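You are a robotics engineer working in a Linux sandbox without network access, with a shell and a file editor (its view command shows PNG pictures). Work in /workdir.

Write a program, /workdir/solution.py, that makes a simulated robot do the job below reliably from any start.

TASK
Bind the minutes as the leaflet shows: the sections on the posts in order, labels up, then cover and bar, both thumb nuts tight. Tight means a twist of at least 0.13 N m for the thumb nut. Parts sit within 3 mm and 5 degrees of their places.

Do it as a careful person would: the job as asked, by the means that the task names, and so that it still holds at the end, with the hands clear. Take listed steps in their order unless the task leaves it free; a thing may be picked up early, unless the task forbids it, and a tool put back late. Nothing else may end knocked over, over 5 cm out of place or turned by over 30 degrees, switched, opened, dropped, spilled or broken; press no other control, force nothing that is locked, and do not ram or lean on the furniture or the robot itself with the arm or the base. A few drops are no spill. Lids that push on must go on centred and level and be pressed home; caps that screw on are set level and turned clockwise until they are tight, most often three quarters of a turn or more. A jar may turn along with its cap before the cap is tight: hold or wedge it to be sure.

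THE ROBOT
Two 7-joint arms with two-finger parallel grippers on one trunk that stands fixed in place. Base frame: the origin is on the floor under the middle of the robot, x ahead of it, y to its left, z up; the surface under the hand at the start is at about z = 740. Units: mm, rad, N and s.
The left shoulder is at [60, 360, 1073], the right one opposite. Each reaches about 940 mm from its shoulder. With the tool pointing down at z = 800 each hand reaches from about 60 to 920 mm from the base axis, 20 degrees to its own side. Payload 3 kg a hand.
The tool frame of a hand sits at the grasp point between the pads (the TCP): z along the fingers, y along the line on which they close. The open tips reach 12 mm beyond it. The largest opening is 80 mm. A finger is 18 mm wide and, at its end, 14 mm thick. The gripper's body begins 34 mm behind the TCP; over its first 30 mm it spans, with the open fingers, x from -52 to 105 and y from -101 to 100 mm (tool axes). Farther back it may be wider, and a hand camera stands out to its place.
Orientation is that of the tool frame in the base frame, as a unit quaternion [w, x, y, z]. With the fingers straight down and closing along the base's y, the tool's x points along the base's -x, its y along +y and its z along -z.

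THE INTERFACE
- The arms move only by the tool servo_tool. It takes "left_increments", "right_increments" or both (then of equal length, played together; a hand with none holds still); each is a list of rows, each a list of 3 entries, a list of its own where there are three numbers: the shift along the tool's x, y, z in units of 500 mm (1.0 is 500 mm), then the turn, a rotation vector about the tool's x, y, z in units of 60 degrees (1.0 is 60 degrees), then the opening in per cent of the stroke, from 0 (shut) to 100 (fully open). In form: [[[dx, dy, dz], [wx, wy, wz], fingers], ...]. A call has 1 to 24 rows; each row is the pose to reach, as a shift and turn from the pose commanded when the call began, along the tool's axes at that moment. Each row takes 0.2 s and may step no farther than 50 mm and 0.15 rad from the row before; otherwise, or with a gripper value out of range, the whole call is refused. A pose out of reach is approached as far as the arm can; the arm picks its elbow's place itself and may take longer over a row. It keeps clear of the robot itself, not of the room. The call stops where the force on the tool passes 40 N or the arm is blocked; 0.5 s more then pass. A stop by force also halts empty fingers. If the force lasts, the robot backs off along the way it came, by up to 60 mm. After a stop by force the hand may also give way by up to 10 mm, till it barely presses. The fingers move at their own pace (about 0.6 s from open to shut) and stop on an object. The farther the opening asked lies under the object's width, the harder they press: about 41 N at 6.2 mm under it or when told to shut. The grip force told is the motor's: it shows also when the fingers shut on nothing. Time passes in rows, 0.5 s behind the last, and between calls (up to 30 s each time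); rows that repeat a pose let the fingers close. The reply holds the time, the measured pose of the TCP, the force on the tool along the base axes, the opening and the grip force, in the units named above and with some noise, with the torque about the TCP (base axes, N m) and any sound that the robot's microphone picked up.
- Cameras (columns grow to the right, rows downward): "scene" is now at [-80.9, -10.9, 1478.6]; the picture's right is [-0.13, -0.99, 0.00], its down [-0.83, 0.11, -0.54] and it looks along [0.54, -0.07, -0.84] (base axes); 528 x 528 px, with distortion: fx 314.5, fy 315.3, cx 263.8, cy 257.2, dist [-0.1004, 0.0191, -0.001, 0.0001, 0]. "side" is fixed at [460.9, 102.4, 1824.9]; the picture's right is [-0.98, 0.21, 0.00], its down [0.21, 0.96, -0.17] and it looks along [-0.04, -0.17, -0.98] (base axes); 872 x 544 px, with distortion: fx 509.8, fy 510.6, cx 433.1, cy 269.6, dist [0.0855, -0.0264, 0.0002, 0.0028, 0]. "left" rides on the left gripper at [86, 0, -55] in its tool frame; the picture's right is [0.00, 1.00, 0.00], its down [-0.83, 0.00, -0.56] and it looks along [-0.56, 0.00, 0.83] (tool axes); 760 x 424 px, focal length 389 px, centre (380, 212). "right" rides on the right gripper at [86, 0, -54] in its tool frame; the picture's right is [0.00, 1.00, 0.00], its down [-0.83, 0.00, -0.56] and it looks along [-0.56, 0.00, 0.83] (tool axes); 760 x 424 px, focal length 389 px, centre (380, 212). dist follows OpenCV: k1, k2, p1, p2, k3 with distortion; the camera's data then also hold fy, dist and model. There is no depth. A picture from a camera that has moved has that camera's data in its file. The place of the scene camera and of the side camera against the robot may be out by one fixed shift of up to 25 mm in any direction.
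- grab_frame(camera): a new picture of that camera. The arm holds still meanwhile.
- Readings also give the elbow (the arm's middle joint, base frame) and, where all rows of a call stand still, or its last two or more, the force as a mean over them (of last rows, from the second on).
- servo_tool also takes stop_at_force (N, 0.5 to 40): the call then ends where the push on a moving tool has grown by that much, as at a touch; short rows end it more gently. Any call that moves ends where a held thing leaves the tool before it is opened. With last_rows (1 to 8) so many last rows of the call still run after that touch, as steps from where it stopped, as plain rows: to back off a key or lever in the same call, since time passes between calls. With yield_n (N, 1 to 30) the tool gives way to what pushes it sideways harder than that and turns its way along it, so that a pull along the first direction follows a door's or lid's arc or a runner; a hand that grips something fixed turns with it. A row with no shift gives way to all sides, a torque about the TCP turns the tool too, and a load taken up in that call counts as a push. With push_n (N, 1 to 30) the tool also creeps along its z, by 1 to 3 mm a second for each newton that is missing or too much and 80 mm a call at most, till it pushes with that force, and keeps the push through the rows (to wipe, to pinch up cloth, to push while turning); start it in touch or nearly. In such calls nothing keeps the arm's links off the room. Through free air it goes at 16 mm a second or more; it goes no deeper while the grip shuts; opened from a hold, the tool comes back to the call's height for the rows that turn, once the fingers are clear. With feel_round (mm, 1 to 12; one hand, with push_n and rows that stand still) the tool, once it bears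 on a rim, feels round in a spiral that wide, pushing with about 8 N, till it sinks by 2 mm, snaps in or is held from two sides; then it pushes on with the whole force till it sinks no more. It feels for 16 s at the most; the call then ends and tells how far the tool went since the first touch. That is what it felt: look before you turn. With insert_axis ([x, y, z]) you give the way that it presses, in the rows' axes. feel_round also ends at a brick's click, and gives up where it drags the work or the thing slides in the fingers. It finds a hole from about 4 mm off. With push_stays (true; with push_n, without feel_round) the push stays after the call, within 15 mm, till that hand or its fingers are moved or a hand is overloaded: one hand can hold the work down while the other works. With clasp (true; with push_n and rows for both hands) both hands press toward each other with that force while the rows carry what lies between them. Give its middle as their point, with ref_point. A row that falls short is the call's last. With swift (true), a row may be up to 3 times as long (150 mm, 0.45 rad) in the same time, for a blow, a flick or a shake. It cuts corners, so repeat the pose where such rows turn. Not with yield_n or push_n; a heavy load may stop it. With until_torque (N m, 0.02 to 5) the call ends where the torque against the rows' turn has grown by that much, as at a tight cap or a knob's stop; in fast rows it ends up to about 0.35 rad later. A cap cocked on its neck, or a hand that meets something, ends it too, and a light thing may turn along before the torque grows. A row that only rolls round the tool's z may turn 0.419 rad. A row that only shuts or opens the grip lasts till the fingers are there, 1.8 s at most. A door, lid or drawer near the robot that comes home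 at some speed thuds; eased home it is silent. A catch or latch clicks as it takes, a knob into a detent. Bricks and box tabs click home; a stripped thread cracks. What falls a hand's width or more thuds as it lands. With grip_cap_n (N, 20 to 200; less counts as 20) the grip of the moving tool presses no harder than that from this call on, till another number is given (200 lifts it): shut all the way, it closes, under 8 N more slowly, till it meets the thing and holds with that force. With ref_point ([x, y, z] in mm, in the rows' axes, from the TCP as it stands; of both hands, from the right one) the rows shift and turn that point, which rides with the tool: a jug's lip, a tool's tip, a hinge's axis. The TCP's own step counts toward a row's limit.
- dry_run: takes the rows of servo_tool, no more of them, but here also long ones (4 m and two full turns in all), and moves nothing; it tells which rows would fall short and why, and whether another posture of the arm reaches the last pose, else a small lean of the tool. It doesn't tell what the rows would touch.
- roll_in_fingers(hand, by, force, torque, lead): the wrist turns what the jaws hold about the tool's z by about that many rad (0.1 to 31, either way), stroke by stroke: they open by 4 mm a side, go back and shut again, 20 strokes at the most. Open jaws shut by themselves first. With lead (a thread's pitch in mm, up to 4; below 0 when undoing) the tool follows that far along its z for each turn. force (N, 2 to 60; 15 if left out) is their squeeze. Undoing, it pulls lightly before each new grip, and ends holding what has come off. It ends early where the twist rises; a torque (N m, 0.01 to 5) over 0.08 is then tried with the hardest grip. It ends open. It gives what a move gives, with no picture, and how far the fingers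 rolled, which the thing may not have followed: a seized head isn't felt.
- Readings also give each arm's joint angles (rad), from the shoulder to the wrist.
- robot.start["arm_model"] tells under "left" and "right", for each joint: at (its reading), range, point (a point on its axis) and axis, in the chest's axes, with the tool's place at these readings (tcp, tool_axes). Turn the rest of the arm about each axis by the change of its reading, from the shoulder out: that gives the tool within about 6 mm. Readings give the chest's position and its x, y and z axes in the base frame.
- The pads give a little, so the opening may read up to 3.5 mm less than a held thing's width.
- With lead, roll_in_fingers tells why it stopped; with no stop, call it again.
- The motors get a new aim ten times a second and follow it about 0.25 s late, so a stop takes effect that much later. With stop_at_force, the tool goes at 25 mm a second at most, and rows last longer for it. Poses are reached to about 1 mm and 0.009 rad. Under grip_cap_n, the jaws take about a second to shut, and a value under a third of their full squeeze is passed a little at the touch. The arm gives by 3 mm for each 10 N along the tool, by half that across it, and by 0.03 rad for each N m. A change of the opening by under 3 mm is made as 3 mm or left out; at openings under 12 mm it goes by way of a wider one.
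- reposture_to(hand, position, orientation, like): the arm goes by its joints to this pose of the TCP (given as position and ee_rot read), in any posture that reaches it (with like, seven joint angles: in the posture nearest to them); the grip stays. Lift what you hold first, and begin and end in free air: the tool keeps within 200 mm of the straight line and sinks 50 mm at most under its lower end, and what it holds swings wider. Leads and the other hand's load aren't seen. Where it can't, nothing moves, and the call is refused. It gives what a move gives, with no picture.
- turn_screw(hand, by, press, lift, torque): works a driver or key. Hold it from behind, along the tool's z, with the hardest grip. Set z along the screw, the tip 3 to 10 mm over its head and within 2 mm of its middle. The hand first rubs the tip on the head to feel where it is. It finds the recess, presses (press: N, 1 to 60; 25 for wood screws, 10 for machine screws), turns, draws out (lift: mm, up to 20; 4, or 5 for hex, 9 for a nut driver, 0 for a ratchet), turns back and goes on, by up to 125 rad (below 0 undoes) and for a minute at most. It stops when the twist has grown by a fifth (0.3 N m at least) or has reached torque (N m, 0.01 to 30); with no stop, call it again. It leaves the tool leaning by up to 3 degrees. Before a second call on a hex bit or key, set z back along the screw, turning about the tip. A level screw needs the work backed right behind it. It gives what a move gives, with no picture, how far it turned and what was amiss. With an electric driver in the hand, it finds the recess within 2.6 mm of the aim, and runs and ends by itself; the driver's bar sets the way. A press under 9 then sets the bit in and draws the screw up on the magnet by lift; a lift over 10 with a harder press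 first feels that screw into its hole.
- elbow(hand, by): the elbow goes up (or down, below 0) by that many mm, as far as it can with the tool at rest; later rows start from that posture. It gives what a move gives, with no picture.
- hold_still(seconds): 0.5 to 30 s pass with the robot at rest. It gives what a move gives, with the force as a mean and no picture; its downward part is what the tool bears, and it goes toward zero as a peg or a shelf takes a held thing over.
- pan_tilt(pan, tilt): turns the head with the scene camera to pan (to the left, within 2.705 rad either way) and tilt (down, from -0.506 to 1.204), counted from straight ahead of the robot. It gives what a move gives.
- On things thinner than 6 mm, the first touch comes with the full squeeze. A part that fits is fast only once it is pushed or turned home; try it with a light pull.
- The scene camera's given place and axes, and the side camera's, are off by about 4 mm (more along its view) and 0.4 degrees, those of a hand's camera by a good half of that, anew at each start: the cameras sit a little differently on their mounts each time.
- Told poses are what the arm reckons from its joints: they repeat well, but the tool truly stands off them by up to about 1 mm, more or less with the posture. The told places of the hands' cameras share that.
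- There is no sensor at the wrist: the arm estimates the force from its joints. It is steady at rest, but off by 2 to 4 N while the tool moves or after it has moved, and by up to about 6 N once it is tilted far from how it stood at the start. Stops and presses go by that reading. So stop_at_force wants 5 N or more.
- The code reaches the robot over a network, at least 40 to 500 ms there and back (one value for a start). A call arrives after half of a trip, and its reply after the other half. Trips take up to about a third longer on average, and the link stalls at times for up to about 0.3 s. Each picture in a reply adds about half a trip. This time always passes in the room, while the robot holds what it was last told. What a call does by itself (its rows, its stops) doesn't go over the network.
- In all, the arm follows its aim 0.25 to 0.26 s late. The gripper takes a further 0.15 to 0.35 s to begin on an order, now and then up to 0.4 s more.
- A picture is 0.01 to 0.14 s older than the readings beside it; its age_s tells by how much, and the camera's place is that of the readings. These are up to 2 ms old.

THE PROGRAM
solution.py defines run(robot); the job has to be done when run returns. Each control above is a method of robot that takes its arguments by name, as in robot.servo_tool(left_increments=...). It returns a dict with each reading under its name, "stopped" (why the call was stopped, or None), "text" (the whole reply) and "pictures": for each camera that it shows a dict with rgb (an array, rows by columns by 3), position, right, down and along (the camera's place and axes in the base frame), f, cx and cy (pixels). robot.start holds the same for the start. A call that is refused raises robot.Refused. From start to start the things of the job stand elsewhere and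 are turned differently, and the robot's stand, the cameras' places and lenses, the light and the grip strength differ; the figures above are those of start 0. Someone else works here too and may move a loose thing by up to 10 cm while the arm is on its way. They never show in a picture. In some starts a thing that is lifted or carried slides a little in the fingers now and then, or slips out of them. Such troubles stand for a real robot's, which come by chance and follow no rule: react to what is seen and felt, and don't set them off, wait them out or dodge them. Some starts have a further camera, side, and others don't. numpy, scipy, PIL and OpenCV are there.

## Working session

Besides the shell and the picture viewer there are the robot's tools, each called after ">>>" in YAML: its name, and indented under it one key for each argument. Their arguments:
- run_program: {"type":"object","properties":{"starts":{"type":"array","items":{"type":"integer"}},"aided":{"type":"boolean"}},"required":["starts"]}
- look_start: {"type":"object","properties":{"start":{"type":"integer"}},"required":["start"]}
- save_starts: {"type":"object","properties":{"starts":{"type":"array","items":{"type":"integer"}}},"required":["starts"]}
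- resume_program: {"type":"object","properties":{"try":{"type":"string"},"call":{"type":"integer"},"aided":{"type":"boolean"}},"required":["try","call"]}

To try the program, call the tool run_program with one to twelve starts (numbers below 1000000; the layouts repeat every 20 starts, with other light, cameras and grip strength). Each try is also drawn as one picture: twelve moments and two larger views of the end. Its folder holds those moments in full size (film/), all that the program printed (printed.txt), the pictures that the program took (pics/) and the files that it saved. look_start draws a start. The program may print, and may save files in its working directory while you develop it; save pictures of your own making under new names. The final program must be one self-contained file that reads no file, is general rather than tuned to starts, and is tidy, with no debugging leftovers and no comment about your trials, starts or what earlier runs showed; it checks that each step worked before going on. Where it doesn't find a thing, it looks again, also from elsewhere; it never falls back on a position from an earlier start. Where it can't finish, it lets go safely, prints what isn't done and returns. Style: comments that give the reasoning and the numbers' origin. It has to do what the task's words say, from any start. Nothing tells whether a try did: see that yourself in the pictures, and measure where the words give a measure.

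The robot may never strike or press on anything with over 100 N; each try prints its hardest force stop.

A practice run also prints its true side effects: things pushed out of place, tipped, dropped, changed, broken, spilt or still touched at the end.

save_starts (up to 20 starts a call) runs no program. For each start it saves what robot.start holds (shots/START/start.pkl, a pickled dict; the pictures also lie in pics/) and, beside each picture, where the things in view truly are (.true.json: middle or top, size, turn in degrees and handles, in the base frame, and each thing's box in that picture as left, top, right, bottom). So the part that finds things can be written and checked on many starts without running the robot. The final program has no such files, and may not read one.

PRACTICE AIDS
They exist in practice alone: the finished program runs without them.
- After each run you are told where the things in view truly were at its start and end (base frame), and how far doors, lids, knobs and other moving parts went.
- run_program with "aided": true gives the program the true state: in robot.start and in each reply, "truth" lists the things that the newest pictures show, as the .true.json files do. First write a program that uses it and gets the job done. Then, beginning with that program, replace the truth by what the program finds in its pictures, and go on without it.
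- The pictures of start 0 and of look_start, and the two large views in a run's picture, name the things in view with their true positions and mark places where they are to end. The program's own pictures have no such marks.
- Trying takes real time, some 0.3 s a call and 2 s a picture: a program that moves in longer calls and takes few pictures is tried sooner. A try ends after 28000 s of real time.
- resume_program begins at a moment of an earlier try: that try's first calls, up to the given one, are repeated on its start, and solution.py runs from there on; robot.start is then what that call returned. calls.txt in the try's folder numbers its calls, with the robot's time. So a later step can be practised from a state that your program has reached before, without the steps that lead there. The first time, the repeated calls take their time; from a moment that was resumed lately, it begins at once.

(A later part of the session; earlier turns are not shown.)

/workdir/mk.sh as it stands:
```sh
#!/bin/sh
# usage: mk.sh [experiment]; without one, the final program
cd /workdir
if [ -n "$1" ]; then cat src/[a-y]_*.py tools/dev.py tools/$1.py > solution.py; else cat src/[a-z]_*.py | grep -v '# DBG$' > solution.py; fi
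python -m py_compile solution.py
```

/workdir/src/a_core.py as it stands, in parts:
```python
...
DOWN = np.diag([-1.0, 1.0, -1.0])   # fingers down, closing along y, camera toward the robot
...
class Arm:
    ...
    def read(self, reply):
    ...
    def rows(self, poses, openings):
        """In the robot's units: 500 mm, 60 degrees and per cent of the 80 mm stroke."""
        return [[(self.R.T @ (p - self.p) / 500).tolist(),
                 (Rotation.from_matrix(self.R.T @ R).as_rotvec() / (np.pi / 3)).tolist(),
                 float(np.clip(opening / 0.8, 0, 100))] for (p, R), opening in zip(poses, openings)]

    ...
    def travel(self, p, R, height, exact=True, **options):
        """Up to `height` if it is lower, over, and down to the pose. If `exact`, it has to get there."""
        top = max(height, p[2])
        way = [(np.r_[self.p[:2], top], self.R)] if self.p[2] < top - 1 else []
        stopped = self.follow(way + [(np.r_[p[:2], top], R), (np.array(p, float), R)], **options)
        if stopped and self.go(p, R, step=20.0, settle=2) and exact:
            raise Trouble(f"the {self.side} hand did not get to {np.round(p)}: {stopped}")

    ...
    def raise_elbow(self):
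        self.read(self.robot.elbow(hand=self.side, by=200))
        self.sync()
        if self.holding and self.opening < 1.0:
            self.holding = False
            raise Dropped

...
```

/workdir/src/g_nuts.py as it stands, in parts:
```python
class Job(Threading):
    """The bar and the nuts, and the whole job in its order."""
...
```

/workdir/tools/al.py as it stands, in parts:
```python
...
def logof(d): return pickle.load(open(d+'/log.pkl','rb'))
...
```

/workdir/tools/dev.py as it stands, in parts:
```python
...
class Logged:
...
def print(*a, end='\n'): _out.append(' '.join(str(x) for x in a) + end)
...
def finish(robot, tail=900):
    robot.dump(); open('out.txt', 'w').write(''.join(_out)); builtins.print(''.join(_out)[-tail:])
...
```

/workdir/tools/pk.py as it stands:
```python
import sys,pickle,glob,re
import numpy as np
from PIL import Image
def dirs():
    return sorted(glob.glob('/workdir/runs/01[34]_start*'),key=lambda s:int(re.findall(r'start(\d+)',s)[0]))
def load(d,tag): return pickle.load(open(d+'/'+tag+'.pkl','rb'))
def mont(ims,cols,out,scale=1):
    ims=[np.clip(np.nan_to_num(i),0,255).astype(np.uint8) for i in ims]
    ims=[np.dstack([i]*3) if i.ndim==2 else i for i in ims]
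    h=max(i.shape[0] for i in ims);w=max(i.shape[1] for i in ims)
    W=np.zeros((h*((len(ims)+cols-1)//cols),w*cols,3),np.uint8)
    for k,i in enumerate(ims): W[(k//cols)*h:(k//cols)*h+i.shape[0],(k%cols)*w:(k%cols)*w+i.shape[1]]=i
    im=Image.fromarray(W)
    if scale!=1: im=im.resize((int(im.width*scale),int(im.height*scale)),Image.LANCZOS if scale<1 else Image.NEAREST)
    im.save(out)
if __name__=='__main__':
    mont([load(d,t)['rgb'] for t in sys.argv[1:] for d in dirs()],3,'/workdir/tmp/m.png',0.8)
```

>>> run_program:
  starts: [447,450]
  aided: true

```text
start 447: the program ran to its end; ended at 710 s after 376 calls; force stops 0; side effects: none; picture: runs/087_start447/film.png
truly, at the start (base frame, mm): orange section middle [608.0, -268.0, 829.0], turned 37.0 degrees; purple section middle [608.0, -385.0, 829.0], turned 36.0 degrees; blue section middle [608.0, -190.0, 829.0], turned 36.0 degrees; green section middle [608.0, -307.0, 829.0], turned 35.0 degrees; yellow section middle [608.0, -229.0, 829.0], turned 34.0 degrees; red section middle [608.0, -346.0, 829.0], turned 34.0 degrees; binder cover middle [608.0, -424.0, 825.0], turned -49.0 degrees; clamp bar middle [618.0, 160.0, 763.0], turned -90.0 degrees; thumb nut middle [689.0, 273.0, 756.0], turned 87.0 degrees; thumb nut middle [606.0, 212.0, 756.0], turned 91.0 degrees; binder back middle [623.0, -30.0, 774.0], turned -90.0 degrees; binding board middle [588.0, -50.0, 764.0], turned -90.0 degrees; binder leaflet middle [897.0, -31.0, 873.0], turned -100.0 degrees
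truly, at the end (base frame, mm): orange section middle [625.0, 52.0, 755.0], turned -91.0 degrees; purple section middle [625.0, 51.0, 760.0], turned -90.0 degrees; blue section middle [608.0, -189.0, 829.0], turned 47.0 degrees; green section middle [608.0, -307.0, 829.0], turned 47.0 degrees; yellow section middle [608.0, -229.0, 829.0], turned 46.0 degrees; red section middle [608.0, -346.0, 829.0], turned 46.0 degrees; binder cover middle [608.0, -424.0, 825.0], turned -28.0 degrees; clamp bar middle [618.0, 160.0, 763.0], turned -90.0 degrees; thumb nut middle [689.0, 273.0, 756.0], turned 87.0 degrees; thumb nut middle [617.0, 261.0, 756.0], turned 90.0 degrees
 3.7] [-0.4 -0.3 -0.3] 0.0 0.63 [-2.9 -0.2 -1.8]
holes [-0.1 -1.4 -3.4] [-0.1  0.4 -0.5] 0.12 0.65 [-2.5  1.8  0. ]
HOOK FAILED
posts [ 0.  -2.4  0.1] -0.01 [0.76, 0.79]
flat [-0.12  0.29] 0.32 0.89
denied True flat True
posts [-0.1 -2.7  0.3] -0.18 [0.8, 0.81]
flat [-0.12  0.29] 0.32 0.89
denied True flat True
posts [0.1 0.3 0.2] -0.18 [0.77, 0.81]
flat [-0.13  0.29] 0.01 1.0
denied True flat False
posts [-0.1 -0.  -0.2] -0.06 [0.73, 0.79]
flat [-0.1   0.26] 0.01 1.0
denied True flat False
posts [-0.4 -0.1 -0. ] -0.01 [0.81, 0.8]
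flat [-0.15  0.32] 0.01 1.0
denied True flat False
posts [-0.4  0.   0.5] -0.17 [0.74, 0.79]
holes [-1.2 -7.2 21.4] [-1.2  0.9  1.4] 0.55 0.54 [-2.4 -0.4 -2.5]
posts [ 0.2 -0.2 -0.3] 0.19 [0.69, 0.75]
holes [-0.3  0.6  3.7] [-0.3 -0.4 -0.3] 0.03 0.6 [-2.4 -0.6 -3.6]
holes [-0.2 -0.9 -3.1] [-0.2  0.9 -0.2] 0.03 0.6 [-1.3  2.2 -0.6]
posts [-0.1  1.9  0.3] -0.69 [0.72, 0.74]
flat [ 0.5  -0.57] 0.21 1.0
--- purple
posts [-0.2  0.4  0.4] 0.07 [0.7, 0.75]
edge [ 0.  -4.5  0. ] 0.8
!! 252 carry stopped in row 6 (right hand): the held thing left the tool; the commanded pose is now the ['heard: thud']
in rack [ 20.25 -56.47  70.91] [0.   0.17 0.98] [0.75]
label up True
posts [0.2 0.2 0.6] -0.21 [0.71, 0.73]
posts [0.  0.5 0.1] -0.06 [0.63, 0.72]
sheet 3 [  9.93 207.09  13.52] [ 1.   -0.02 -0.  ] [ 0. -0.  1.] 0.89
in rack [  8.87  84.55 105.12] [0.26 0.53 0.81] [0.78 0.2 ]
label up True
posts [0.  0.4 0.2] 0.49 [0.7, 0.74]
on post [37.58 37.09]
off [ -7.2 -19.1   0.4]
!! 313 drag stopped in row 5 (left hand): the force on the tool changed by as much as was asked; the c []
sheet 3 [ 16.42 225.93  13.37] [ 1.   -0.02  0.01] [-0.01  0.01  1.  ] 0.75
in rack [ 11.77  82.73 104.61] [0.3  0.5  0.81] [0.77 0.17]
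label up True
posts [-0.2  0.1  0. ] -0.2 [0.76, 0.71]
on post [17.86 17.49]
off [-0.6 -0.2  0.3]
down [ 0.13 -8.31  0.21] [-1.7  0.7  1.9] (np.float64(17.076923076923077), 35) (4.0, 15)
!! 345 tip_up stopped in row 10 (right hand): the force on the tool changed by as much as was asked; the []
touch stopped in row 10 (right hand) [1.43 6.89 0.41] [-0.4 -1.4 -2.5]
tipped 4.8 [-1.7  0.3 -0.4]
posts [ 0.1  3.3 -0. ] 0.52 [0.64, 0.72]
holes [-0.4 -9.6 21.2] [-0.4 -1.6  1.2] 0.91 0.56 [-0.9  0.1 -1.5]
posts [-0.   0.2  0.2] 0.39 [0.67, 0.58]
holes [-0.4  1.   3.8] [-0.4  0.  -0.2] 0.18 0.6 [-1.8 -0.7 -2.2]
holes [ 0.3 -0.8 -2.8] [0.3 1.  0.1] 0.08 0.57 [-1.9  3.  -1.5]
posts [-0.1 -1.   0.4] -0.36 [0.76, 0.73]
flat [0.25 0.37] 0.18 1.0
DONE

start 450: the program ran to its end; ended at 529 s after 329 calls; force stops 0; side effects: none; picture: runs/087_start450/film.png
truly, at the start (base frame, mm): orange section middle [408.0, -118.0, 829.0], turned 40.0 degrees; purple section middle [408.0, -235.0, 829.0], turned 39.0 degrees; blue section middle [408.0, -40.0, 829.0], turned 39.0 degrees; green section middle [408.0, -157.0, 829.0], turned 38.0 degrees; yellow section middle [408.0, -79.0, 829.0], turned 37.0 degrees; red section middle [408.0, -196.0, 829.0], turned 37.0 degrees; binder cover middle [408.0, -274.0, 825.0], turned -53.0 degrees; clamp bar middle [418.0, 310.0, 763.0], turned -90.0 degrees; thumb nut middle [382.0, 487.0, 756.0], turned -36.0 degrees; thumb nut middle [418.0, 257.0, 756.0], turned 144.0 degrees; binder leaflet middle [668.0, 167.0, 873.0], turned -90.0 degrees; binder back middle [423.0, 120.0, 774.0], turned -90.0 degrees; binding board middle [388.0, 100.0, 764.0], turned -90.0 degrees; loudspeaker middle [713.0, -450.0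, 816.0], turned -90.0 degrees; white plug middle [585.0, -454.0, 747.0], turned -90.0 degrees
truly, at the end (base frame, mm): orange section middle [422.0, 198.0, 755.0], turned -91.0 degrees; purple section middle [408.0, -235.0, 829.0], turned 48.0 degrees; blue section middle [408.0, -40.0, 829.0], turned 47.0 degrees; green section middle [408.0, -157.0, 829.0], turned 47.0 degrees; yellow section middle [408.0, -79.0, 829.0], turned 46.0 degrees; red section middle [408.0, -196.0, 829.0], turned 45.0 degrees; binder cover middle [408.0, -274.0, 825.0], turned -46.0 degrees; clamp bar middle [418.0, 310.0, 763.0], turned -90.0 degrees; thumb nut middle [382.0, 487.0, 756.0], turned -36.0 degrees; thumb nut middle [418.0, 412.0, 756.0], turned 144.0 degrees; binding board middle [388.0, 100.0, 764.0], turned -90.0 degrees; binder back middle [421.0, 204.0, 774.0], turned -91.0 degrees; binder leaflet middle [668.0, 167.0, 873.0], turned -90.0 degrees
as asked; the []
touch stopped in row 20 (right hand) [ 0.17 24.55  0.37] [-0.3 -2.2 -0.2]
tipped 4.8 [ 0.9  0.5 -1.4]
posts [-1.6 -3.  -3.1] 8.45 [0.17, 0.22]
posts [-1.6 14.8 -0. ] -0.15 [0.62, 0.68]
holes [ -0.5 -10.9  21.1] [-0.5 -2.9  1.1] 0.4 0.59 [ 0.4 -1.9 -1.3]
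posts [0.  0.3 0.5] 0.16 [0.59, 0.67]
holes [-0.   0.6  3.4] [-0.  -0.4 -0.6] -0.0 0.62 [-0.9 -1.  -1.4]
holes [-0.3 -0.9 -3.1] [-0.3  0.9 -0.2] 0.12 0.56 [-0.2  0.8 -1.7]
HOOK FAILED
posts [ 0.5 -2.4  0.2] -0.37 [0.65, 0.72]
holes [  0.7 -10.2  20.9] [ 0.7 -2.2  0.9] -0.02 0.64 [ 0.1  0.5 -2.2]
posts [0.1 0.1 0.2] -0.12 [0.62, 0.72]
holes [-0.3  0.6  4.1] [-0.3 -0.4  0.1] -0.02 0.63 [-0.2 -1.2 -2.8]
holes [ 0.4 -1.  -3.1] [ 0.4  0.8 -0.2] 0.05 0.61 [-0.7 -0.4 -0.4]
HOOK FAILED
posts [ 0.3 -2.6  0. ] -0.01 [0.65, 0.74]
flat [-0.13  0.27] 0.14 0.89
denied True flat True
posts [ 0.2 -2.8 -0. ] -0.07 [0.65, 0.76]
flat [-0.13  0.28] 0.15 0.89
denied True flat True
posts [-0.7 -1.8  0.3] 0.1 [0.7, 0.76]
flat [-0.13  0.26] 0.01 1.0
denied True flat False
posts [-1.1 -2.4 -0.1] 0.03 [0.72, 0.73]
flat [-0.12  0.25] 0.01 1.0
denied True flat False
posts [-0.9 -1.5  0.3] 0.01 [0.75, 0.75]
flat [-0.15  0.29] 0.01 1.0
denied True flat False
posts [-1.  -1.7  0.2] -0.2 [0.72, 0.77]
holes [-0.2 -9.9 21.3] [-0.2 -1.9  1.3] 0.21 0.55 [ 0.   0.2 -1.9]
posts [ 0.2 -0.3 -0.3] 0.16 [0.64, 0.62]
holes [0.7 0.7 3.8] [ 0.7 -0.3 -0.2] 0.24 0.62 [-0.2 -0.8 -2. ]
holes [-0.2 -1.5 -2.9] [-0.2  0.3 -0. ] 0.05 0.58 [-0.3  0.2  0.8]
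posts [-0.9  1.5  0.1] -0.41 [0.65, 0.69]
flat [ 0.49 -0.66] 0.22 1.0
--- purple
posts [0.  0.1 0.1] -0.03 [0.66, 0.69]
edge [ -0. -10.   0.] 0.0
edge [-110.  -14.    0.] 0.0
sheet 2 [ -18.45 -547.37  -94.81] [ 1.   -0.02 -0.02] [-0.   -0.82  0.57] 0.56
sheet 3 [ -53.58 -280.79   90.3 ] [ 0.77 -0.52 -0.37] [ 0.19 -0.36  0.91] 0.56
sheet 4 [ -52.68 -282.71   88.35] [ 0.78 -0.51 -0.36] [ 0.18 -0.37  0.91] 0.53
in rack [  10.97 -180.2    73.27] [-0.01 -0.21  0.98] [0.22 0.69]
label up True
posts [0.1 0.2 0.3] 0.05 [0.65, 0.68]
edge [ -0. -10.   0.] 0.0
edge [-110.  -14.    0.] 0.0
FAILED at call 324 ~~~~~^^^^^^^^^^^^^
  File "solution.py", line 1087, in pinch
    hand.travel(at.at(0, 0, 44), at.R @ DOWN, self.floor + CARRY)
    ~~~~~~~~~~~^^^^^^^^^^^^^^^^^^^^^^^^^^^^^^^^^^^^^^^^^^^^^^^^^^
  File "solution.py", line 244, in travel
    raise Trouble(f"the {self.side} hand did not get to {np.round(p)}: {stopped}")
<run_path>.Trouble: the right hand did not get to [ 413. -232.  930.]: fell short
```

```bash
cd /workdir && cut -c1-130 runs/087_start450/out.txt | grep -v -E '^(flat|denied)' | head -70; python - <<'E'
import sys; sys.path.insert(0,'tools')
from al import *
L=logof('runs/087_start450')
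for e in L[255:]:
    r=e['reply']
    if 'right_position' in r and e['name']!='grab_frame': print(e['n'],e['name'][:6],e['where'][-1],r['right_position'],np.round(r['right_joint angles'],2),r['right_elbow'], (r.get('stopped') or '')[:40])
E
```

```text
calibration [  1.02  -2.97   1.8    0.    -0.    -0.   423.36 181.53 798.72   0.46] 1.6
calibration [  1.14  -3.13   1.87   0.    -0.    -0.   423.28 181.49 798.53   0.45] 1.6
calibration [  1.15  -3.06   1.75   0.    -0.    -0.   423.28 181.5  798.7    0.46]
['orange', 'purple', 'blue', 'green', 'yellow', 'red']
strip [418.78 310.21 764.7 ] 0.44533569644679016 [0.75 0.72]
level 16.295837307071565
nut [-1.65 -1.2   0.  ] 0.67
nut grip 22.8 [-0.08  0.27  3.  ] 30.6
rack [401.03 -38.19 898.7 ] 0.45629017943879585 [0. 2. 5. 9. 3. 8.] [-14.  48. -80.  18.  80. -48.]
posts [0.1 0.1 0.1] -0.09 [0.69, 0.76]
--- orange
posts [ 0.8 -1.2 -0.1] 0.05 [0.66, 0.74]
posts [ 0.1 -0.   0.1] 0.01 [0.67, 0.73]
edge [ 0. -3.  0.] 0.77
holes [ 7.1 -8.6 19.8] [ 7.1 -0.5 -0.2] 0.44 0.63 [-0.7 -0.5 -0.6]
posts [ 0.   0.1 -0. ] -0.07 [0.58, 0.7]
holes [-0.2  1.4  5.2] [-0.2  0.4  1.2] -0.25 0.65 [-0.4 -0.9 -1.8]
holes [ 0.3 -1.  -3.1] [ 0.3  0.8 -0.2] 0.02 0.61 [0.  0.4 1.1]
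HOOK FAILED
posts [ 0.1 -3.2  0.1] 0.04 [0.69, 0.75]
posts [-0.  -3.2  0.3] -0.13 [0.68, 0.76]
posts [-0.8 -1.5  0.3] 0.08 [0.69, 0.76]
posts [-1.  -1.9 -0.2] 0.02 [0.69, 0.71]
posts [-0.5 -1.4  0.2] -0.01 [0.74, 0.74]
posts [-0.8 -1.4  0.2] -0.22 [0.68, 0.77]
holes [ 6.3 -7.9 20. ] [6.3 0.1 0. ] 0.62 0.63 [-1.1  0.2 -1.5]
posts [-2.1  1.5  1.7] -1.07 [0.65, 0.69]
holes [ 0.3 -8.6 19.1] [ 0.3 -0.6 -0.9] -0.04 0.59 [-0.7 -2.3 -2.3]
posts [-2.2  1.7  2. ] -1.2 [0.64, 0.64]
HOOK FAILED
posts [ 0.3  0.1 -0.1] -0.05 [0.65, 0.73]
holes [10.9 -6.3 17.8] [10.9  1.8 -2.2] -1.37 0.63 [ 0.4 -1.4 -0.9]
posts [ 0.1 -0.3 -0.4] -0.14 [0.58, 0.72]
holes [-0.4  0.6  4. ] [-0.4 -0.4 -0. ] 0.07 0.62 [-0.1 -0.3 -1.2]
holes [ 0.2 -1.7 -3.4] [ 0.2  0.1 -0.5] 0.1 0.61 [ 0.  -0.8  0.2]
HOOK FAILED
posts [-0.9 -2.4  0.1] 0.18 [0.71, 0.73]
sheet 3 [ 31.01 207.16   9.39] [ 1.   -0.    0.01] [-0.01  0.01  1.  ] 0.91
in rack [  8.37  75.45 104.24] [0.42 0.41 0.81] [0.8  0.23]
label up True
posts [0.2 0.4 0.1] 0.11 [0.64, 0.63]
on post [24.12 25.13]
off [ 6.3 -6.1 -0.8]
down [ 0.82 -7.88  0.17] [0.1 0.2 2.9] (np.float64(6.3076923076923075), 35) (1.5, 15)
!! 158 tip_up stopped in row 6 (right hand): the force on the tool changed by as much as was asked; the  []
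touch stopped in row 6 (right hand): [ 0.12 -0.28  0.27] [0.6 1.  1.3]
tipped 80.0 [-0.2 -0.2 -1.1]
sheet 3 [ 30.93 208.85   9.53] [ 1.   -0.01  0.01] [-0.01  0.01  1.  ] 0.9
in rack [ 22.02  81.82 106.8 ] [0.28 0.49 0.83] [0.8  0.22]
label up True
posts [ 0.4 -0.   0.2] -0.21 [0.65, 0.65]
on post [22.25 23.18]
off [ 6.1 -4.1 -0.7]
down [ 0.67 -8.45  0.27] [ 1.5 -0.5  2.8] (np.float64(6.3076923076923075), 35) (1.5, 15)
!! 194 tip_up stopped in row 20 (right hand): the force on the tool changed by as much as was asked; the []
touch stopped in row 20 (right hand) [ 0.17 24.55  0.37] [-0.3 -2.2 -0.2]
tipped 4.8 [ 0.9  0.5 -1.4]
posts [-1.6 -3.  -3.1] 8.45 [0.17, 0.22]
posts [-1.6 14.8 -0. ] -0.15 [0.62, 0.68]
holes [ -0.5 -10.9  21.1] [-0.5 -2.9  1.1] 0.4 0.59 [ 0.4 -1.9 -1.3]
posts [0.  0.3 0.5] 0.16 [0.59, 0.67]
holes [-0.   0.6  3.4] [-0.  -0.4 -0.6] -0.0 0.62 [-0.9 -1.  -1.4]
holes [-0.3 -0.9 -3.1] [-0.3  0.9 -0.2] 0.12 0.56 [-0.2  0.8 -1.7]
HOOK FAILED
posts [ 0.5 -2.4  0.2] -0.37 [0.65, 0.72]
holes [  0.7 -10.2  20.9] [ 0.7 -2.2  0.9] -0.02 0.64 [ 0.1  0.5 -2.2]
posts [0.1 0.1 0.2] -0.12 [0.62, 0.72]
holes [-0.3  0.6  4.1] [-0.3 -0.4  0.1] -0.02 0.63 [-0.2 -1.2 -2.8]
holes [ 0.4 -1.  -3.1] [ 0.4  0.8 -0.2] 0.05 0.61 [-0.7 -0.4 -0.4]
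HOOK FAILED
256 servo_ look_from [420.5, -418.0, 1120.7] [ 0.52 -0.73 -0.56  2.5  -0.38  1.3   0.18] [-54.9, -476.0, 1355.1] 
258 servo_ look_from [420.5, -418.1, 1120.7] [ 0.52 -0.73 -0.56  2.5  -0.38  1.3   0.18] [-54.9, -476.0, 1355.1] 
260 servo_ lift_to [419.8, -417.8, 1075.7] [ 0.5  -0.7  -0.6   2.6  -0.4   1.18  0.18] [-50.0, -473.0, 1358.9] 
261 servo_ carry [419.3, 53.5, 1012.5] [ 0.94  0.06 -0.08  2.15  0.01  0.93  0.85] [126.0, -282.0, 1383.1] 
262 elbow raise_elbow [419.5, 52.9, 1012.6] [ 0.94  0.06 -0.08  2.15  0.01  0.93  0.85] [126.0, -282.0, 1383.1] 
263 servo_ tilt_to [420.7, 83.9, 976.1] [ 0.88  0.09 -0.01  2.32  0.73  0.46  0.26] [131.1, -275.0, 1379.9] 
264 elbow raise_elbow [420.8, 83.9, 976.3] [ 0.88  0.09 -0.01  2.32  0.72  0.46  0.26] [131.1, -275.0, 1379.9] 
265 servo_ tilt_to [422.6, 115.6, 939.7] [ 0.75  0.24  0.1   2.25  1.82  0.57 -0.77] [165.9, -249.0, 1361.1] 
266 elbow raise_elbow [422.9, 115.7, 940.2] [ 0.75  0.23  0.1   2.25  1.81  0.57 -0.76] [165.9, -249.0, 1361.1] 
267 servo_ hook [422.7, 152.5, 894.6] [ 0.84  0.4   0.06  2.13  1.92  0.56 -0.86] [188.0, -208.9, 1333.2] 
269 servo_ hook [423.6, 163.3, 877.1] [ 0.85  0.46  0.06  2.08  1.96  0.55 -0.89] [196.9, -196.9, 1320.9] 
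271 servo_ hook [422.3, 159.7, 868.3] [ 0.84  0.47  0.06  2.09  1.99  0.57 -0.93] [200.1, -194.9, 1318.1] 
273 servo_ open_slowly [422.5, 159.7, 867.6] [ 0.85  0.47  0.06  2.09  1.98  0.56 -0.92] [200.1, -194.9, 1318.1] 
274 servo_ lower [423.2, 156.9, 795.1] [ 0.18  1.09  0.99  1.64  2.15 -0.4  -1.66] [343.9, -239.0, 1178.0] 
275 servo_ lower [422.8, 139.9, 795.8] [ 0.14  1.06  0.99  1.71  2.15 -0.38 -1.65] [345.1, -250.9, 1189.0] 
276 servo_ lower [421.9, 93.8, 913.3] [ 0.17  0.71  0.81  1.69  2.87 -0.57 -2.18] [294.1, -259.0, 1277.0] 
277 servo_ look_from [422.0, 93.6, 912.9] [ 0.17  0.71  0.82  1.69  2.87 -0.57 -2.18] [294.7, -259.0, 1275.9] 
279 servo_ look_from [422.0, 93.7, 912.9] [ 0.17  0.71  0.82  1.69  2.87 -0.57 -2.18] [294.7, -259.0, 1275.9] 
281 servo_ look_from [421.9, 93.4, 915.5] [ 0.17  0.7   0.82  1.69  2.87 -0.58 -2.18] [294.0, -259.1, 1277.0] 
282 servo_ look_from [421.2, 91.2, 916.5] [ 0.16  0.7   0.82  1.7   2.87 -0.58 -2.18] [294.2, -261.0, 1278.8] 
284 servo_ look_from [420.2, 90.9, 918.8] [ 0.16  0.68  0.82  1.71  2.87 -0.56 -2.17] [290.0, -261.0, 1283.2] 
285 servo_ look_from [419.9, 88.1, 920.0] [ 0.15  0.68  0.83  1.72  2.87 -0.56 -2.17] [290.1, -263.9, 1283.8] 
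287 servo_ release [420.0, 88.3, 920.1] [ 0.15  0.68  0.83  1.72  2.87 -0.56 -2.17] [290.1, -263.9, 1283.8] 
288 servo_ park [420.4, 88.3, 919.8] [ 0.15  0.68  0.83  1.72  2.87 -0.56 -2.17] [290.1, -263.9, 1283.8] 
289 servo_ look_from [420.5, 88.0, 921.7] [ 0.15  0.68  0.83  1.72  2.87 -0.57 -2.17] [290.1, -264.2, 1285.0] 
290 servo_ look_from [420.5, 88.1, 921.6] [ 0.15  0.68  0.83  1.72  2.87 -0.57 -2.17] [290.1, -264.2, 1285.0] 
292 servo_ look_from [420.0, 87.8, 924.7] [ 0.14  0.67  0.83  1.72  2.87 -0.57 -2.17] [288.9, -264.9, 1286.0] 
293 servo_ look_from [420.2, 87.2, 924.7] [ 0.14  0.67  0.84  1.72  2.87 -0.57 -2.17] [289.1, -265.9, 1286.0] 
295 servo_ look_from [419.2, 86.8, 926.5] [ 0.14  0.67  0.84  1.72  2.87 -0.57 -2.17] [287.8, -266.1, 1287.1] 
296 servo_ look_from [419.5, 84.8, 927.6] [ 0.13  0.66  0.84  1.73  2.88 -0.57 -2.17] [288.3, -268.0, 1288.1] 
298 servo_ park [418.4, 84.7, 929.7] [ 0.13  0.66  0.85  1.73  2.88 -0.58 -2.17] [287.0, -267.9, 1289.9] 
299 servo_ park [418.1, 72.5, 934.3] [ 0.08  0.63  0.88  1.78  2.88 -0.56 -2.18] [282.9, -279.0, 1297.0] 
300 servo_ look_from [419.8, 67.0, 925.6] [ 0.06  0.64  0.88  1.79  2.87 -0.55 -2.19] [287.0, -282.0, 1295.1] 
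302 servo_ look_from [418.3, 72.9, 934.0] [ 0.08  0.63  0.88  1.77  2.88 -0.56 -2.18] [284.1, -279.1, 1297.2] 
303 servo_ look_from [418.3, 72.9, 934.0] [ 0.08  0.63  0.88  1.77  2.88 -0.56 -2.18] [284.1, -279.1, 1297.2] 
305 servo_ look_from [418.3, 72.9, 934.0] [ 0.08  0.63  0.88  1.77  2.88 -0.56 -2.18] [284.1, -279.1, 1297.2] 
306 servo_ look_from [418.3, 72.9, 934.0] [ 0.08  0.63  0.88  1.77  2.88 -0.56 -2.18] [284.1, -279.1, 1297.2] 
308 servo_ look_from [418.4, 73.0, 934.0] [ 0.08  0.63  0.88  1.77  2.88 -0.56 -2.18] [284.1, -279.1, 1297.2] 
309 servo_ look_from [418.3, 73.0, 934.0] [ 0.08  0.63  0.88  1.77  2.88 -0.56 -2.18] [284.1, -279.1, 1297.2] 
311 servo_ look_from [418.3, 72.9, 934.0] [ 0.08  0.63  0.88  1.77  2.88 -0.56 -2.18] [284.1, -279.1, 1297.2] 
312 servo_ look_from [418.3, 72.9, 934.1] [ 0.08  0.63  0.88  1.77  2.88 -0.56 -2.18] [284.1, -279.1, 1297.2] 
314 servo_ mend [418.4, 72.8, 934.0] [ 0.08  0.63  0.88  1.77  2.88 -0.56 -2.18] [284.1, -279.1, 1297.2] 
316 servo_ park [418.5, 73.1, 934.1] [ 0.08  0.63  0.88  1.77  2.88 -0.56 -2.18] [284.1, -279.1, 1297.2] 
317 servo_ look_from [418.2, 73.0, 935.2] [ 0.08  0.63  0.88  1.77  2.88 -0.57 -2.18] [284.1, -279.1, 1297.2] 
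318 servo_ look_from [417.4, 70.9, 936.4] [ 0.07  0.63  0.89  1.78  2.88 -0.57 -2.18] [283.1, -281.0, 1298.0] 
320 servo_ look_from [417.5, 71.1, 939.2] [ 0.06  0.62  0.9   1.78  2.88 -0.57 -2.18] [282.0, -282.0, 1299.2] 
321 servo_ look_from [417.5, 69.5, 939.0] [ 0.06  0.62  0.9   1.78  2.88 -0.57 -2.18] [281.9, -283.1, 1300.1] 
323 servo_ pinch [416.7, 69.3, 941.9] [ 0.05  0.62  0.91  1.79  2.88 -0.57 -2.17] [280.1, -284.0, 1301.9] 
324 servo_ pinch [415.8, 48.7, 943.1] [ 0.    0.57  0.92  1.85  2.88 -0.56 -2.17] [272.9, -294.1, 1311.8] 
325 servo_ release [415.8, 48.7, 943.1] [ 0.    0.57  0.92  1.85  2.88 -0.56 -2.17] [272.9, -294.1, 1311.8] 
326 servo_ park [415.8, 48.7, 943.1] [ 0.    0.57  0.92  1.85  2.88 -0.56 -2.17] [272.9, -294.1, 1311.8] 
327 servo_ release [415.8, 48.7, 943.1] [ 0.    0.57  0.92  1.85  2.88 -0.56 -2.17] [272.9, -294.1, 1311.8] 
328 servo_ park [415.9, 48.7, 944.3] [-0.    0.57  0.93  1.85  2.88 -0.56 -2.17] [272.9, -294.1, 1311.8] 
329 servo_ park [415.1, 37.5, 949.3] [-0.05  0.55  0.96  1.87  2.88 -0.57 -2.18] [269.0, -302.1, 1317.0] 
```

```bash
cd /workdir && python - <<'E'
import sys; sys.path.insert(0,'tools')
from al import *
import pickle
s=pickle.load(open(sorted(glob.glob('shots/*/start.pkl'))[0],'rb'))
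print([j['range'] for j in s['arm_model']['right']['joints']] if 'joints' in s['arm_model']['right'] else s['arm_model']['right'])
for d in sorted(glob.glob('runs/08[3-7]_*'),key=lambda d:int(d.split('start')[1])%20):
    L=logof(d); J=np.array([e['reply']['right_joint angles'] for e in L if 'right_joint angles' in e['reply']])
    W=[e for e in L if 'right_joint angles' in e['reply']]
    low=np.array([e['reply']['right_joint angles'] for e in W if e['where'][-1]=='lower'] or [[0]*7])
    sh=[(e['n'],e['where'][-1]) for e in W if 'short' in e['reply']['text'] or 'reach' in e['reply']['text']]
    print(d[5:],int(d.split('start')[1])%20,'j5 max',J[:,4].max(),'j6 min',J[:,5].min(),'lower j6 min',low[:,5].min(),'j5',low[:,4].max(), len(sh))
E
```

```text
{'at': [-0.15219, -0.5147, 0.04904, 2.75046, 0.03019, 0.9053, -0.12566], 'range': [[-2.86234, 2.86234], [-1.72788, 1.72788], [-2.86234, 2.86234], [0.10472, 3.03687], [-2.86234, 2.86234], [-0.57596, 3.12414], [-3.64774, 2.07694]], 'point': [[60.0, -360.0, 0.0], [60.0, -360.0, 0.0], [-93.8, -336.4, 275.1], [-22.3, -343.3, 315.6], [328.2, -386.0, 143.5], [328.2, -386.0, 143.5], [415.5, -397.3, 36.5]], 'axis': [[0.0, 0.0, 1.0], [0.1516, 0.9884, 0.0], [-0.4866, 0.0746, 0.8704], [0.1093, 0.9937, -0.0241], [0.7803, -0.1008, -0.6172], [0.1279, 0.9918, -0.0003], [0.0002, -0.0003, -1.0]], 'slides': [False, False, False, False, False, False, False], 'tcp': [415.5, -397.3, -63.5], 'tool_axes': [[-1.0, 0.0027, -0.0002], [0.0027, 1.0, -0.0003], [0.0002, -0.0003, -1.0]]}
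085_start440 0 j5 max 1.887 j6 min 0.218 lower j6 min 0.218 j5 1.798 25
083_start420 0 j5 max 1.861 j6 min 0.182 lower j6 min 0.182 j5 1.735 25
085_start441 1 j5 max 1.639 j6 min 0.349 lower j6 min 0.386 j5 1.4 22
083_start421 1 j5 max 1.578 j6 min 0.349 lower j6 min 0.421 j5 1.312 22
083_start401 1 j5 max 1.555 j6 min 0.365 lower j6 min 0.365 j5 1.332 22
084_start422 2 j5 max 1.508 j6 min 0.211 lower j6 min 0.421 j5 1.241 74
085_start442 2 j5 max 1.813 j6 min 0.431 lower j6 min 0.431 j5 1.682 22
085_start422 2 j5 max 1.431 j6 min 0.223 lower j6 min 0.257 j5 1.171 47
086_start443 3 j5 max 1.911 j6 min -0.012 lower j6 min 0.054 j5 1.724 25
084_start423 3 j5 max 1.937 j6 min -0.003 lower j6 min -0.003 j5 1.787 25
084_start424 4 j5 max 2.628 j6 min 0.312 lower j6 min 0.312 j5 1.36 30
086_start444 4 j5 max 1.613 j6 min 0.208 lower j6 min 0.208 j5 1.403 22
083_start405 5 j5 max 0.0 j6 min 0.846 lower j6 min 0 j5 0 0
086_start445 5 j5 max 1.536 j6 min 0.356 lower j6 min 0.356 j5 1.285 22
084_start425 5 j5 max 1.623 j6 min 0.312 lower j6 min 0.361 j5 1.353 22
084_start405 5 j5 max 1.669 j6 min 0.272 lower j6 min 0.325 j5 1.398 35
084_start426 6 j5 max 1.7 j6 min 0.311 lower j6 min 0.311 j5 1.538 22
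086_start446 6 j5 max 1.658 j6 min 0.276 lower j6 min 0.276 j5 1.518 22
086_start447 7 j5 max 1.388 j6 min 0.424 lower j6 min 0.424 j5 1.119 21
087_start447 7 j5 max 1.393 j6 min 0.325 lower j6 min 0.325 j5 1.089 50
084_start427 7 j5 max 1.452 j6 min 0.464 lower j6 min 0.464 j5 1.251 22
084_start428 8 j5 max 1.426 j6 min 0.494 lower j6 min 0.494 j5 1.164 25
086_start428 8 j5 max 1.445 j6 min 0.527 lower j6 min 0.527 j5 1.197 41
085_start428 8 j5 max 1.449 j6 min 0.312 lower j6 min 0.344 j5 1.239 46
086_start448 8 j5 max 1.328 j6 min 0.436 lower j6 min 0.436 j5 1.101 30
086_start449 9 j5 max 1.395 j6 min 0.494 lower j6 min 0.494 j5 1.197 22
084_start429 9 j5 max 1.339 j6 min 0.436 lower j6 min 0.436 j5 1.094 22
083_start409 9 j5 max 1.358 j6 min 0.452 lower j6 min 0.452 j5 1.114 27
084_start430 10 j5 max 2.042 j6 min -0.318 lower j6 min -0.199 j5 1.738 22
087_start450 10 j5 max 2.876 j6 min -0.578 lower j6 min -0.572 j5 2.866 64
083_start410 10 j5 max 2.011 j6 min 0.084 lower j6 min 0.084 j5 1.822 22
086_start450 10 j5 max 1.988 j6 min -0.009 lower j6 min 0.126 j5 1.717 22
084_start431 11 j5 max 1.834 j6 min 0.237 lower j6 min 0.237 j5 1.52 22
086_start451 11 j5 max 1.836 j6 min 0.098 lower j6 min 0.171 j5 1.532 22
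086_start452 12 j5 max 1.698 j6 min 0.155 lower j6 min 0.155 j5 1.499 22
084_start432 12 j5 max 1.693 j6 min 0.195 lower j6 min 0.195 j5 1.541 22
086_start453 13 j5 max 1.607 j6 min 0.271 lower j6 min 0.271 j5 1.319 22
083_start413 13 j5 max 1.597 j6 min 0.326 lower j6 min 0.326 j5 1.363 22
085_start433 13 j5 max 1.655 j6 min 0.363 lower j6 min 0.363 j5 1.452 22
085_start434 14 j5 max 1.646 j6 min 0.307 lower j6 min 0.307 j5 1.417 22
083_start414 14 j5 max 1.705 j6 min 0.284 lower j6 min 0.284 j5 1.52 22
085_start435 15 j5 max 1.431 j6 min 0.466 lower j6 min 0.466 j5 1.227 22
083_start416 16 j5 max 1.766 j6 min 0.171 lower j6 min 0.171 j5 1.56 22
085_start436 16 j5 max 1.751 j6 min 0.124 lower j6 min 0.124 j5 1.515 22
083_start417 17 j5 max 1.518 j6 min 0.33 lower j6 min 0.33 j5 1.323 24
085_start437 17 j5 max 1.515 j6 min 0.332 lower j6 min 0.332 j5 1.279 22
085_start438 18 j5 max 1.824 j6 min 0.021 lower j6 min 0.211 j5 1.707 32
083_start418 18 j5 max 1.88 j6 min -0.051 lower j6 min 0.166 j5 1.552 22
083_start419 19 j5 max 1.443 j6 min 0.436 lower j6 min 0.436 j5 1.15 43
085_start439 19 j5 max 1.438 j6 min 0.476 lower j6 min 0.476 j5 1.251 22
```

```bash
cd /workdir && python - <<'E'
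import sys; sys.path.insert(0,'tools')
from al import *
for d in ('runs/084_start430','runs/086_start450'):
    L=logof(d); k=0
    for e in L:
        r=e['reply']
        if 'right_position' in r and e['name']!='grab_frame' and e['where'][-1] in ('lower','open_slowly'): print(e['n'],e['name'][:6],e['where'][-1],r['right_position'],np.round(r['right_joint angles'],2),r['right_elbow'], (r.get('stopped') or '')[:40])
    print()
L=logof('runs/087_start450')
print(L[275]['reply']['text'][-700:]); print(L[276]['reply']['text'][-300:])
E
grep -n "" runs/087_start450/calls.txt | sed -n 270,280p | cut -c1-150
```

```text
63 servo_ open_slowly [421.9, 153.3, 868.8] [ 0.41  0.52  0.52  2.08  1.93  0.39 -1.03] [244.1, -234.2, 1312.3] 
64 servo_ lower [421.7, 153.3, 796.4] [ 0.6   0.67  0.43  2.    1.44  0.12 -0.53] [252.1, -187.9, 1273.1] 
65 servo_ lower [421.5, 136.3, 796.8] [ 0.56  0.65  0.45  2.03  1.5   0.13 -0.6 ] [254.0, -197.0, 1279.1] 
66 servo_ lower [418.6, -69.5, 1074.7] [ 0.63 -0.26  0.04  2.35  0.02  1.06  0.68] [56.9, -358.0, 1400.0] 
91 servo_ open_slowly [420.4, 153.5, 869.4] [ 0.34  0.55  0.61  2.08  1.95  0.35 -1.07] [253.9, -241.9, 1308.1] 
92 servo_ lower [419.7, 153.7, 802.5] [ 0.52  0.68  0.52  2.    1.46  0.08 -0.57] [261.1, -198.0, 1273.1] 
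93 servo_ lower [419.8, 136.2, 802.5] [ 0.48  0.66  0.54  2.04  1.51  0.09 -0.64] [263.0, -208.0, 1279.2] 
94 servo_ lower [415.6, -67.4, 1074.9] [ 0.55 -0.26  0.13  2.35  0.04  1.06  0.68] [52.0, -351.9, 1399.1] 
117 servo_ open_slowly [436.6, 153.4, 868.5] [ 0.27  0.59  0.66  2.04  1.89  0.33 -1.06] [268.0, -250.0, 1298.9] 
118 servo_ lower [436.8, 152.6, 807.9] [ 0.47  0.7   0.55  1.99  1.42  0.1  -0.56] [270.0, -207.1, 1271.1] 
119 servo_ lower [437.0, 135.6, 808.4] [ 0.42  0.67  0.56  2.03  1.46  0.1  -0.62] [271.1, -217.0, 1277.0] 
120 servo_ lower [431.4, -68.6, 1074.0] [ 0.51 -0.23  0.15  2.32  0.04  1.04  0.66] [59.9, -346.2, 1398.9] 
143 servo_ open_slowly [404.6, 154.9, 868.1] [ 0.28  0.56  0.69  2.09  2.04  0.32 -1.18] [259.0, -248.0, 1306.1] 
144 servo_ lower [404.8, 143.2, 814.5] [ 0.38  0.68  0.68  2.04  1.66  0.04 -0.82] [273.1, -221.1, 1277.9] 
145 servo_ lower [404.9, 136.0, 813.9] [ 0.36  0.67  0.68  2.05  1.69  0.04 -0.85] [272.0, -224.1, 1281.2] 
146 servo_ lower [400.7, -67.7, 1075.1] [ 0.37 -0.32  0.32  2.38  0.11  1.06  0.64] [29.1, -345.2, 1398.0] 
169 servo_ open_slowly [421.6, 154.1, 868.8] [-0.23  1.14  1.24  2.25  0.55 -0.31 -0.19] [368.2, -352.0, 1181.0] 
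170 servo_ lower [420.7, 133.5, 819.0] [ 0.01  0.87  0.98  2.21  0.7  -0.2  -0.1 ] [331.0, -287.9, 1240.9] 
171 servo_ lower [414.4, -70.2, 1074.6] [ 0.   -0.34  0.64  2.35  0.23  1.08  0.54] [16.9, -311.0, 1392.9] 
194 servo_ open_slowly [421.3, 153.9, 868.7] [ 0.4   0.53  0.54  2.08  1.96  0.38 -1.06] [247.1, -235.1, 1310.2] 
195 servo_ lower [420.4, 133.3, 825.1] [ 0.47  0.59  0.52  2.06  1.72  0.18 -0.81] [251.9, -217.0, 1295.1] 
196 servo_ lower [414.5, -67.5, 1074.8] [ 0.43 -0.27  0.25  2.35  0.08  1.06  0.66] [43.9, -345.0, 1399.1] 
219 servo_ open_slowly [421.0, 152.8, 868.4] [ 0.26  0.58  0.7   2.07  1.97  0.31 -1.13] [265.0, -251.1, 1302.1] 
220 servo_ lower [420.3, 133.5, 831.0] [ 0.32  0.63  0.67  2.06  1.74  0.12 -0.9 ] [271.0, -236.1, 1289.0] 
221 servo_ lower [413.6, -68.8, 1074.4] [ 0.28 -0.29  0.39  2.35  0.13  1.06  0.62] [34.8, -335.0, 1397.9] 

63 servo_ open_slowly [419.1, 155.0, 868.8] [ 0.48  0.5   0.46  2.09  1.92  0.43 -1.  ] [237.0, -228.0, 1314.1] 
64 servo_ lower [419.0, 153.6, 796.4] [ 0.65  0.66  0.37  2.    1.44  0.17 -0.53] [244.1, -182.7, 1276.1] 
65 servo_ lower [419.4, 136.6, 796.2] [ 0.61  0.63  0.38  2.04  1.49  0.18 -0.59] [246.0, -191.0, 1281.9] 
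66 servo_ lower [423.4, -68.3, 1074.6] [ 0.66 -0.25  0.01  2.34  0.01  1.05  0.65] [61.0, -358.0, 1400.0] 
89 servo_ open_slowly [421.0, 157.2, 870.7] [ 0.36  0.54  0.59  2.07  1.91  0.38 -1.04] [252.0, -239.9, 1307.9] 
90 servo_ lower [420.8, 155.1, 800.7] [ 0.55  0.68  0.48  2.    1.42  0.13 -0.54] [258.0, -195.1, 1274.0] 
91 servo_ lower [421.3, 137.9, 801.5] [ 0.51  0.65  0.49  2.04  1.46  0.13 -0.6 ] [258.9, -203.9, 1280.1] 
92 servo_ lower [424.4, -68.1, 1074.0] [ 0.57 -0.24  0.1   2.33  0.03  1.06  0.65] [59.0, -351.0, 1399.0] 
115 servo_ open_slowly [434.9, 157.1, 868.9] [ 0.38  0.56  0.55  2.05  1.84  0.38 -0.98] [254.9, -237.0, 1305.1] 
116 servo_ lower [435.3, 153.3, 807.9] [ 0.55  0.66  0.44  1.99  1.4   0.17 -0.53] [257.0, -197.1, 1277.0] 
117 servo_ lower [435.3, 135.9, 807.6] [ 0.52  0.64  0.45  2.03  1.45  0.18 -0.6 ] [258.0, -207.2, 1282.8] 
118 servo_ lower [438.0, -68.7, 1074.6] [ 0.57 -0.21  0.08  2.3   0.02  1.05  0.63] [68.1, -346.9, 1399.1] 
141 servo_ open_slowly [402.5, 155.8, 869.6] [ 0.55  0.47  0.39  2.12  1.98  0.45 -1.02] [223.1, -221.8, 1320.1] 
142 servo_ lower [402.1, 144.4, 812.5] [ 0.64  0.59  0.38  2.06  1.7   0.21 -0.75] [233.2, -192.9, 1293.1] 
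143 servo_ lower [402.0, 136.8, 813.2] [ 0.63  0.57  0.37  2.08  1.72  0.22 -0.77] [231.8, -196.1, 1296.9] 
144 servo_ lower [403.2, -66.7, 1074.2] [ 0.58 -0.29  0.12  2.38  0.04  1.05  0.67] [44.0, -358.0, 1399.0] 
167 servo_ open_slowly [418.3, 156.6, 869.2] [ 0.45  0.51  0.48  2.08  1.91  0.42 -1.  ] [240.0, -230.1, 1313.2] 
168 servo_ lower [418.6, 134.6, 819.9] [ 0.53  0.58  0.44  2.07  1.64  0.22 -0.75] [246.2, -209.1, 1294.9] 
169 servo_ lower [420.7, -68.3, 1075.3] [ 0.5  -0.26  0.17  2.34  0.05  1.06  0.63] [51.9, -348.9, 1399.0] 
192 servo_ open_slowly [419.6, 154.8, 869.3] [ 0.3   0.56  0.65  2.07  1.89  0.35 -1.05] [259.9, -247.0, 1305.0] 
193 servo_ lower [419.7, 134.4, 824.6] [ 0.38  0.62  0.6   2.06  1.63  0.16 -0.8 ] [263.8, -226.9, 1289.8] 
194 servo_ lower [421.5, -69.4, 1073.9] [ 0.36 -0.26  0.3   2.34  0.09  1.06  0.61] [45.9, -339.9, 1399.0] 
217 servo_ open_slowly [418.3, 155.8, 868.3] [ 0.25  0.59  0.72  2.06  1.9   0.3  -1.09] [268.1, -252.0, 1301.0] 
218 servo_ lower [419.0, 133.5, 831.0] [ 0.32  0.63  0.67  2.07  1.64  0.13 -0.83] [269.9, -237.1, 1290.9] 
219 servo_ lower [420.3, -68.7, 1075.3] [ 0.29 -0.28  0.37  2.34  0.11  1.06  0.59] [39.9, -334.9, 1398.0] 

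78, -0.998]
left_elbow: [46.0, 224.0, 1369.1]
right_position: [421.9, 93.8, 913.3]
right_ee_rot: [0.003, -0.001, 0.97, 0.242]
right_force: [0.2, 0.1, -1.5]
right_moment: [0.25, 0.0, -0.22]
right_opening: 80.0
right_grasp_force: 0.0
right_joint angles: [0.171, 0.707, 0.813, 1.688, 2.866, -0.572, -2.178]
right_elbow: [294.1, -259.0, 1277.0]
right hand out of reach, approached as far as the arm can: row 4 (row 4: joint 5, 6 at its end (1 is at the shoulder); short by 7.0 mm and 0.017 rad)
right joints allow a turn about the tool's z of: [4.189, -1.571]
chest position: [0.0, -0.2, 1072.8]
chest axes: [[1.0, -0.0001, 0.0], [0.0001, 1.0, 0.0001], [0.0, -0.0001, 1.0]]
head pan, tilt: [0.148, 0.953]
ght_joint angles: [0.169, 0.709, 0.815, 1.688, 2.866, -0.574, -2.18]
right_elbow: [294.7, -259.0, 1275.9]
left joints allow a turn about the tool's z of: [1.745, -4.363]
chest position: [0.0, -0.1, 1072.8]
chest axes: [[1.0, 0.0, 0.0], [0.0, 1.0, 0.0], [0.0, 0.0, 1.0]]
head pan, tilt: [0.148, 0.953]
270:270 453.3 s grab_frame
271:271 456.0 s servo_tool
272:272 456.1 s grab_frame
273:273 458.6 s servo_tool
274:274 466.0 s servo_tool
275:275 467.6 s servo_tool
276:276 469.2 s servo_tool
277:277 472.4 s servo_tool
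278:278 472.5 s grab_frame
279:279 474.3 s servo_tool
280:280 474.4 s grab_frame
```

```bash
cd /workdir && cat > tools/x12.py <<'E'
def run(robot):
    robot = Logged(robot); job = Job(robot); h = job.right
    def show(t): print(t, h.p_now, np.round(h.reply['right_joint angles'], 2), h.reply['right_elbow'], h.reply.get('stopped'), [l for l in h.reply['text'].split('\n') if 'reach' in l or 'postur' in l or 'elbow ' in l])
    show('start')
    for k in range(2): h.raise_elbow(); show('raised')
    goal = np.array([420., -68, 1075])
    r = robot.dry_run(right_increments=h.rows([(goal, DOWN)], [80])); print(r['text'][-500:])
    print(h.travel(goal, DOWN, 1075, exact=False)); show('travel')
    try:
        w = Rotation.from_matrix(DOWN).as_quat()
        h.read(robot.reposture_to(hand='right', position=goal.tolist(), orientation=[w[3], *w[:3]], like=robot.start['arm_model']['right']['at'] if 0 else [0, -0.5, 0, 2.5, 0, 1.0, 0])); show('reposture')
        print(h.reply['text'][-400:])
    except Exception as e: print(repr(e))
    finish(robot, 3500)
E
./mk.sh x12 && echo BUILT
```

```text
BUILT
```

>>> resume_program:
  try: "087_start450"
  call: 276

```text
start 450: the program ran to its end; ended at 477 s after 6 calls; force stops 0; side effects: none; picture: runs/088_start450/film.png
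truly, at the start (base frame, mm): orange section middle [408.0, -118.0, 829.0], turned 40.0 degrees; purple section middle [408.0, -235.0, 829.0], turned 39.0 degrees; blue section middle [408.0, -40.0, 829.0], turned 39.0 degrees; green section middle [408.0, -157.0, 829.0], turned 38.0 degrees; yellow section middle [408.0, -79.0, 829.0], turned 37.0 degrees; red section middle [408.0, -196.0, 829.0], turned 37.0 degrees; binder cover middle [408.0, -274.0, 825.0], turned -53.0 degrees; clamp bar middle [418.0, 310.0, 763.0], turned -90.0 degrees; thumb nut middle [382.0, 487.0, 756.0], turned -36.0 degrees; thumb nut middle [418.0, 257.0, 756.0], turned 144.0 degrees; binder leaflet middle [668.0, 167.0, 873.0], turned -90.0 degrees; binder back middle [423.0, 120.0, 774.0], turned -90.0 degrees; binding board middle [388.0, 100.0, 764.0], turned -90.0 degrees; loudspeaker middle [713.0, -450.0, 816.0], turned -90.0 degrees; white plug middle [585.0, -454.0, 747.0], turned -90.0 degrees
truly, at the end (base frame, mm): orange section middle [422.0, 198.0, 755.0], turned -91.0 degrees; purple section middle [408.0, -235.0, 829.0], turned 48.0 degrees; blue section middle [408.0, -40.0, 829.0], turned 47.0 degrees; green section middle [408.0, -157.0, 829.0], turned 47.0 degrees; yellow section middle [408.0, -79.0, 829.0], turned 46.0 degrees; red section middle [408.0, -196.0, 829.0], turned 45.0 degrees; binder cover middle [408.0, -274.0, 825.0], turned -46.0 degrees; clamp bar middle [418.0, 310.0, 763.0], turned -90.0 degrees; thumb nut middle [382.0, 487.0, 756.0], turned -36.0 degrees; thumb nut middle [418.0, 412.0, 756.0], turned 144.0 degrees; binder back middle [421.0, 204.0, 774.0], turned -91.0 degrees; binding board middle [388.0, 100.0, 764.0], turned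 -90.0 degrees; binder leaflet middle [668.0, 167.0, 873.0], turned -90.0 degrees
start [421.7  93.6 913.3] [ 0.17  0.71  0.81  1.69  2.87 -0.57 -2.18] [294.1, -259.0, 1277.1] None ['right hand out of reach, approached as far as the arm can: row 4 (row 4: joint 5, 6 at its end (1 is at the shoulder); short by 7.0 mm and 0.017 rad)']
raised [421.9  93.7 912.8] [ 0.17  0.71  0.82  1.69  2.87 -0.57 -2.18] [295.0, -259.0, 1275.9] None ['right hand out of reach, approached as far as the arm can: row 1']
raised [421.9  93.7 912.8] [ 0.17  0.71  0.82  1.69  2.87 -0.57 -2.18] [295.0, -259.0, 1275.9] None ['right hand out of reach, approached as far as the arm can: row 1']
right hand would fall short: row 1 (row 1: joint 5, 6 at its end (1 is at the shoulder); short by 228.0 mm and 0.489 rad; another posture of the arm reaches the last pose)
None
travel [421.8  92.  916.1] [ 0.16  0.7   0.82  1.7   2.86 -0.57 -2.18] [293.0, -260.1, 1278.9] None ['right hand out of reach, approached as far as the arm can: row 1 (row 1: joint 5, 6 at its end (1 is at the shoulder); short by 18.0 mm and 0.035 rad)']
reposture [ 420.1  -68.4 1075.4] [ 0.12 -0.3   0.53  2.34  0.17  1.07  0.55] [31.1, -320.9, 1396.0] None []
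75.4]
right_ee_rot: [0.001, 0.001, 1.0, -0.001]
right_force: [0.0, 0.5, 0.2]
right_moment: [0.03, -0.06, -0.21]
right_opening: 80.0
right_grasp_force: 0.0
right_joint angles: [0.115, -0.297, 0.534, 2.335, 0.168, 1.068, 0.548]
right_elbow: [31.1, -320.9, 1396.0]
chest position: [-0.1, -0.2, 1072.8]
chest axes: [[1.0, 0.0, 0.0001], [0.0, 1.0, 0.0], [-0.0001, 0.0, 1.0]]
head pan, tilt: [0.148, 0.953]
```

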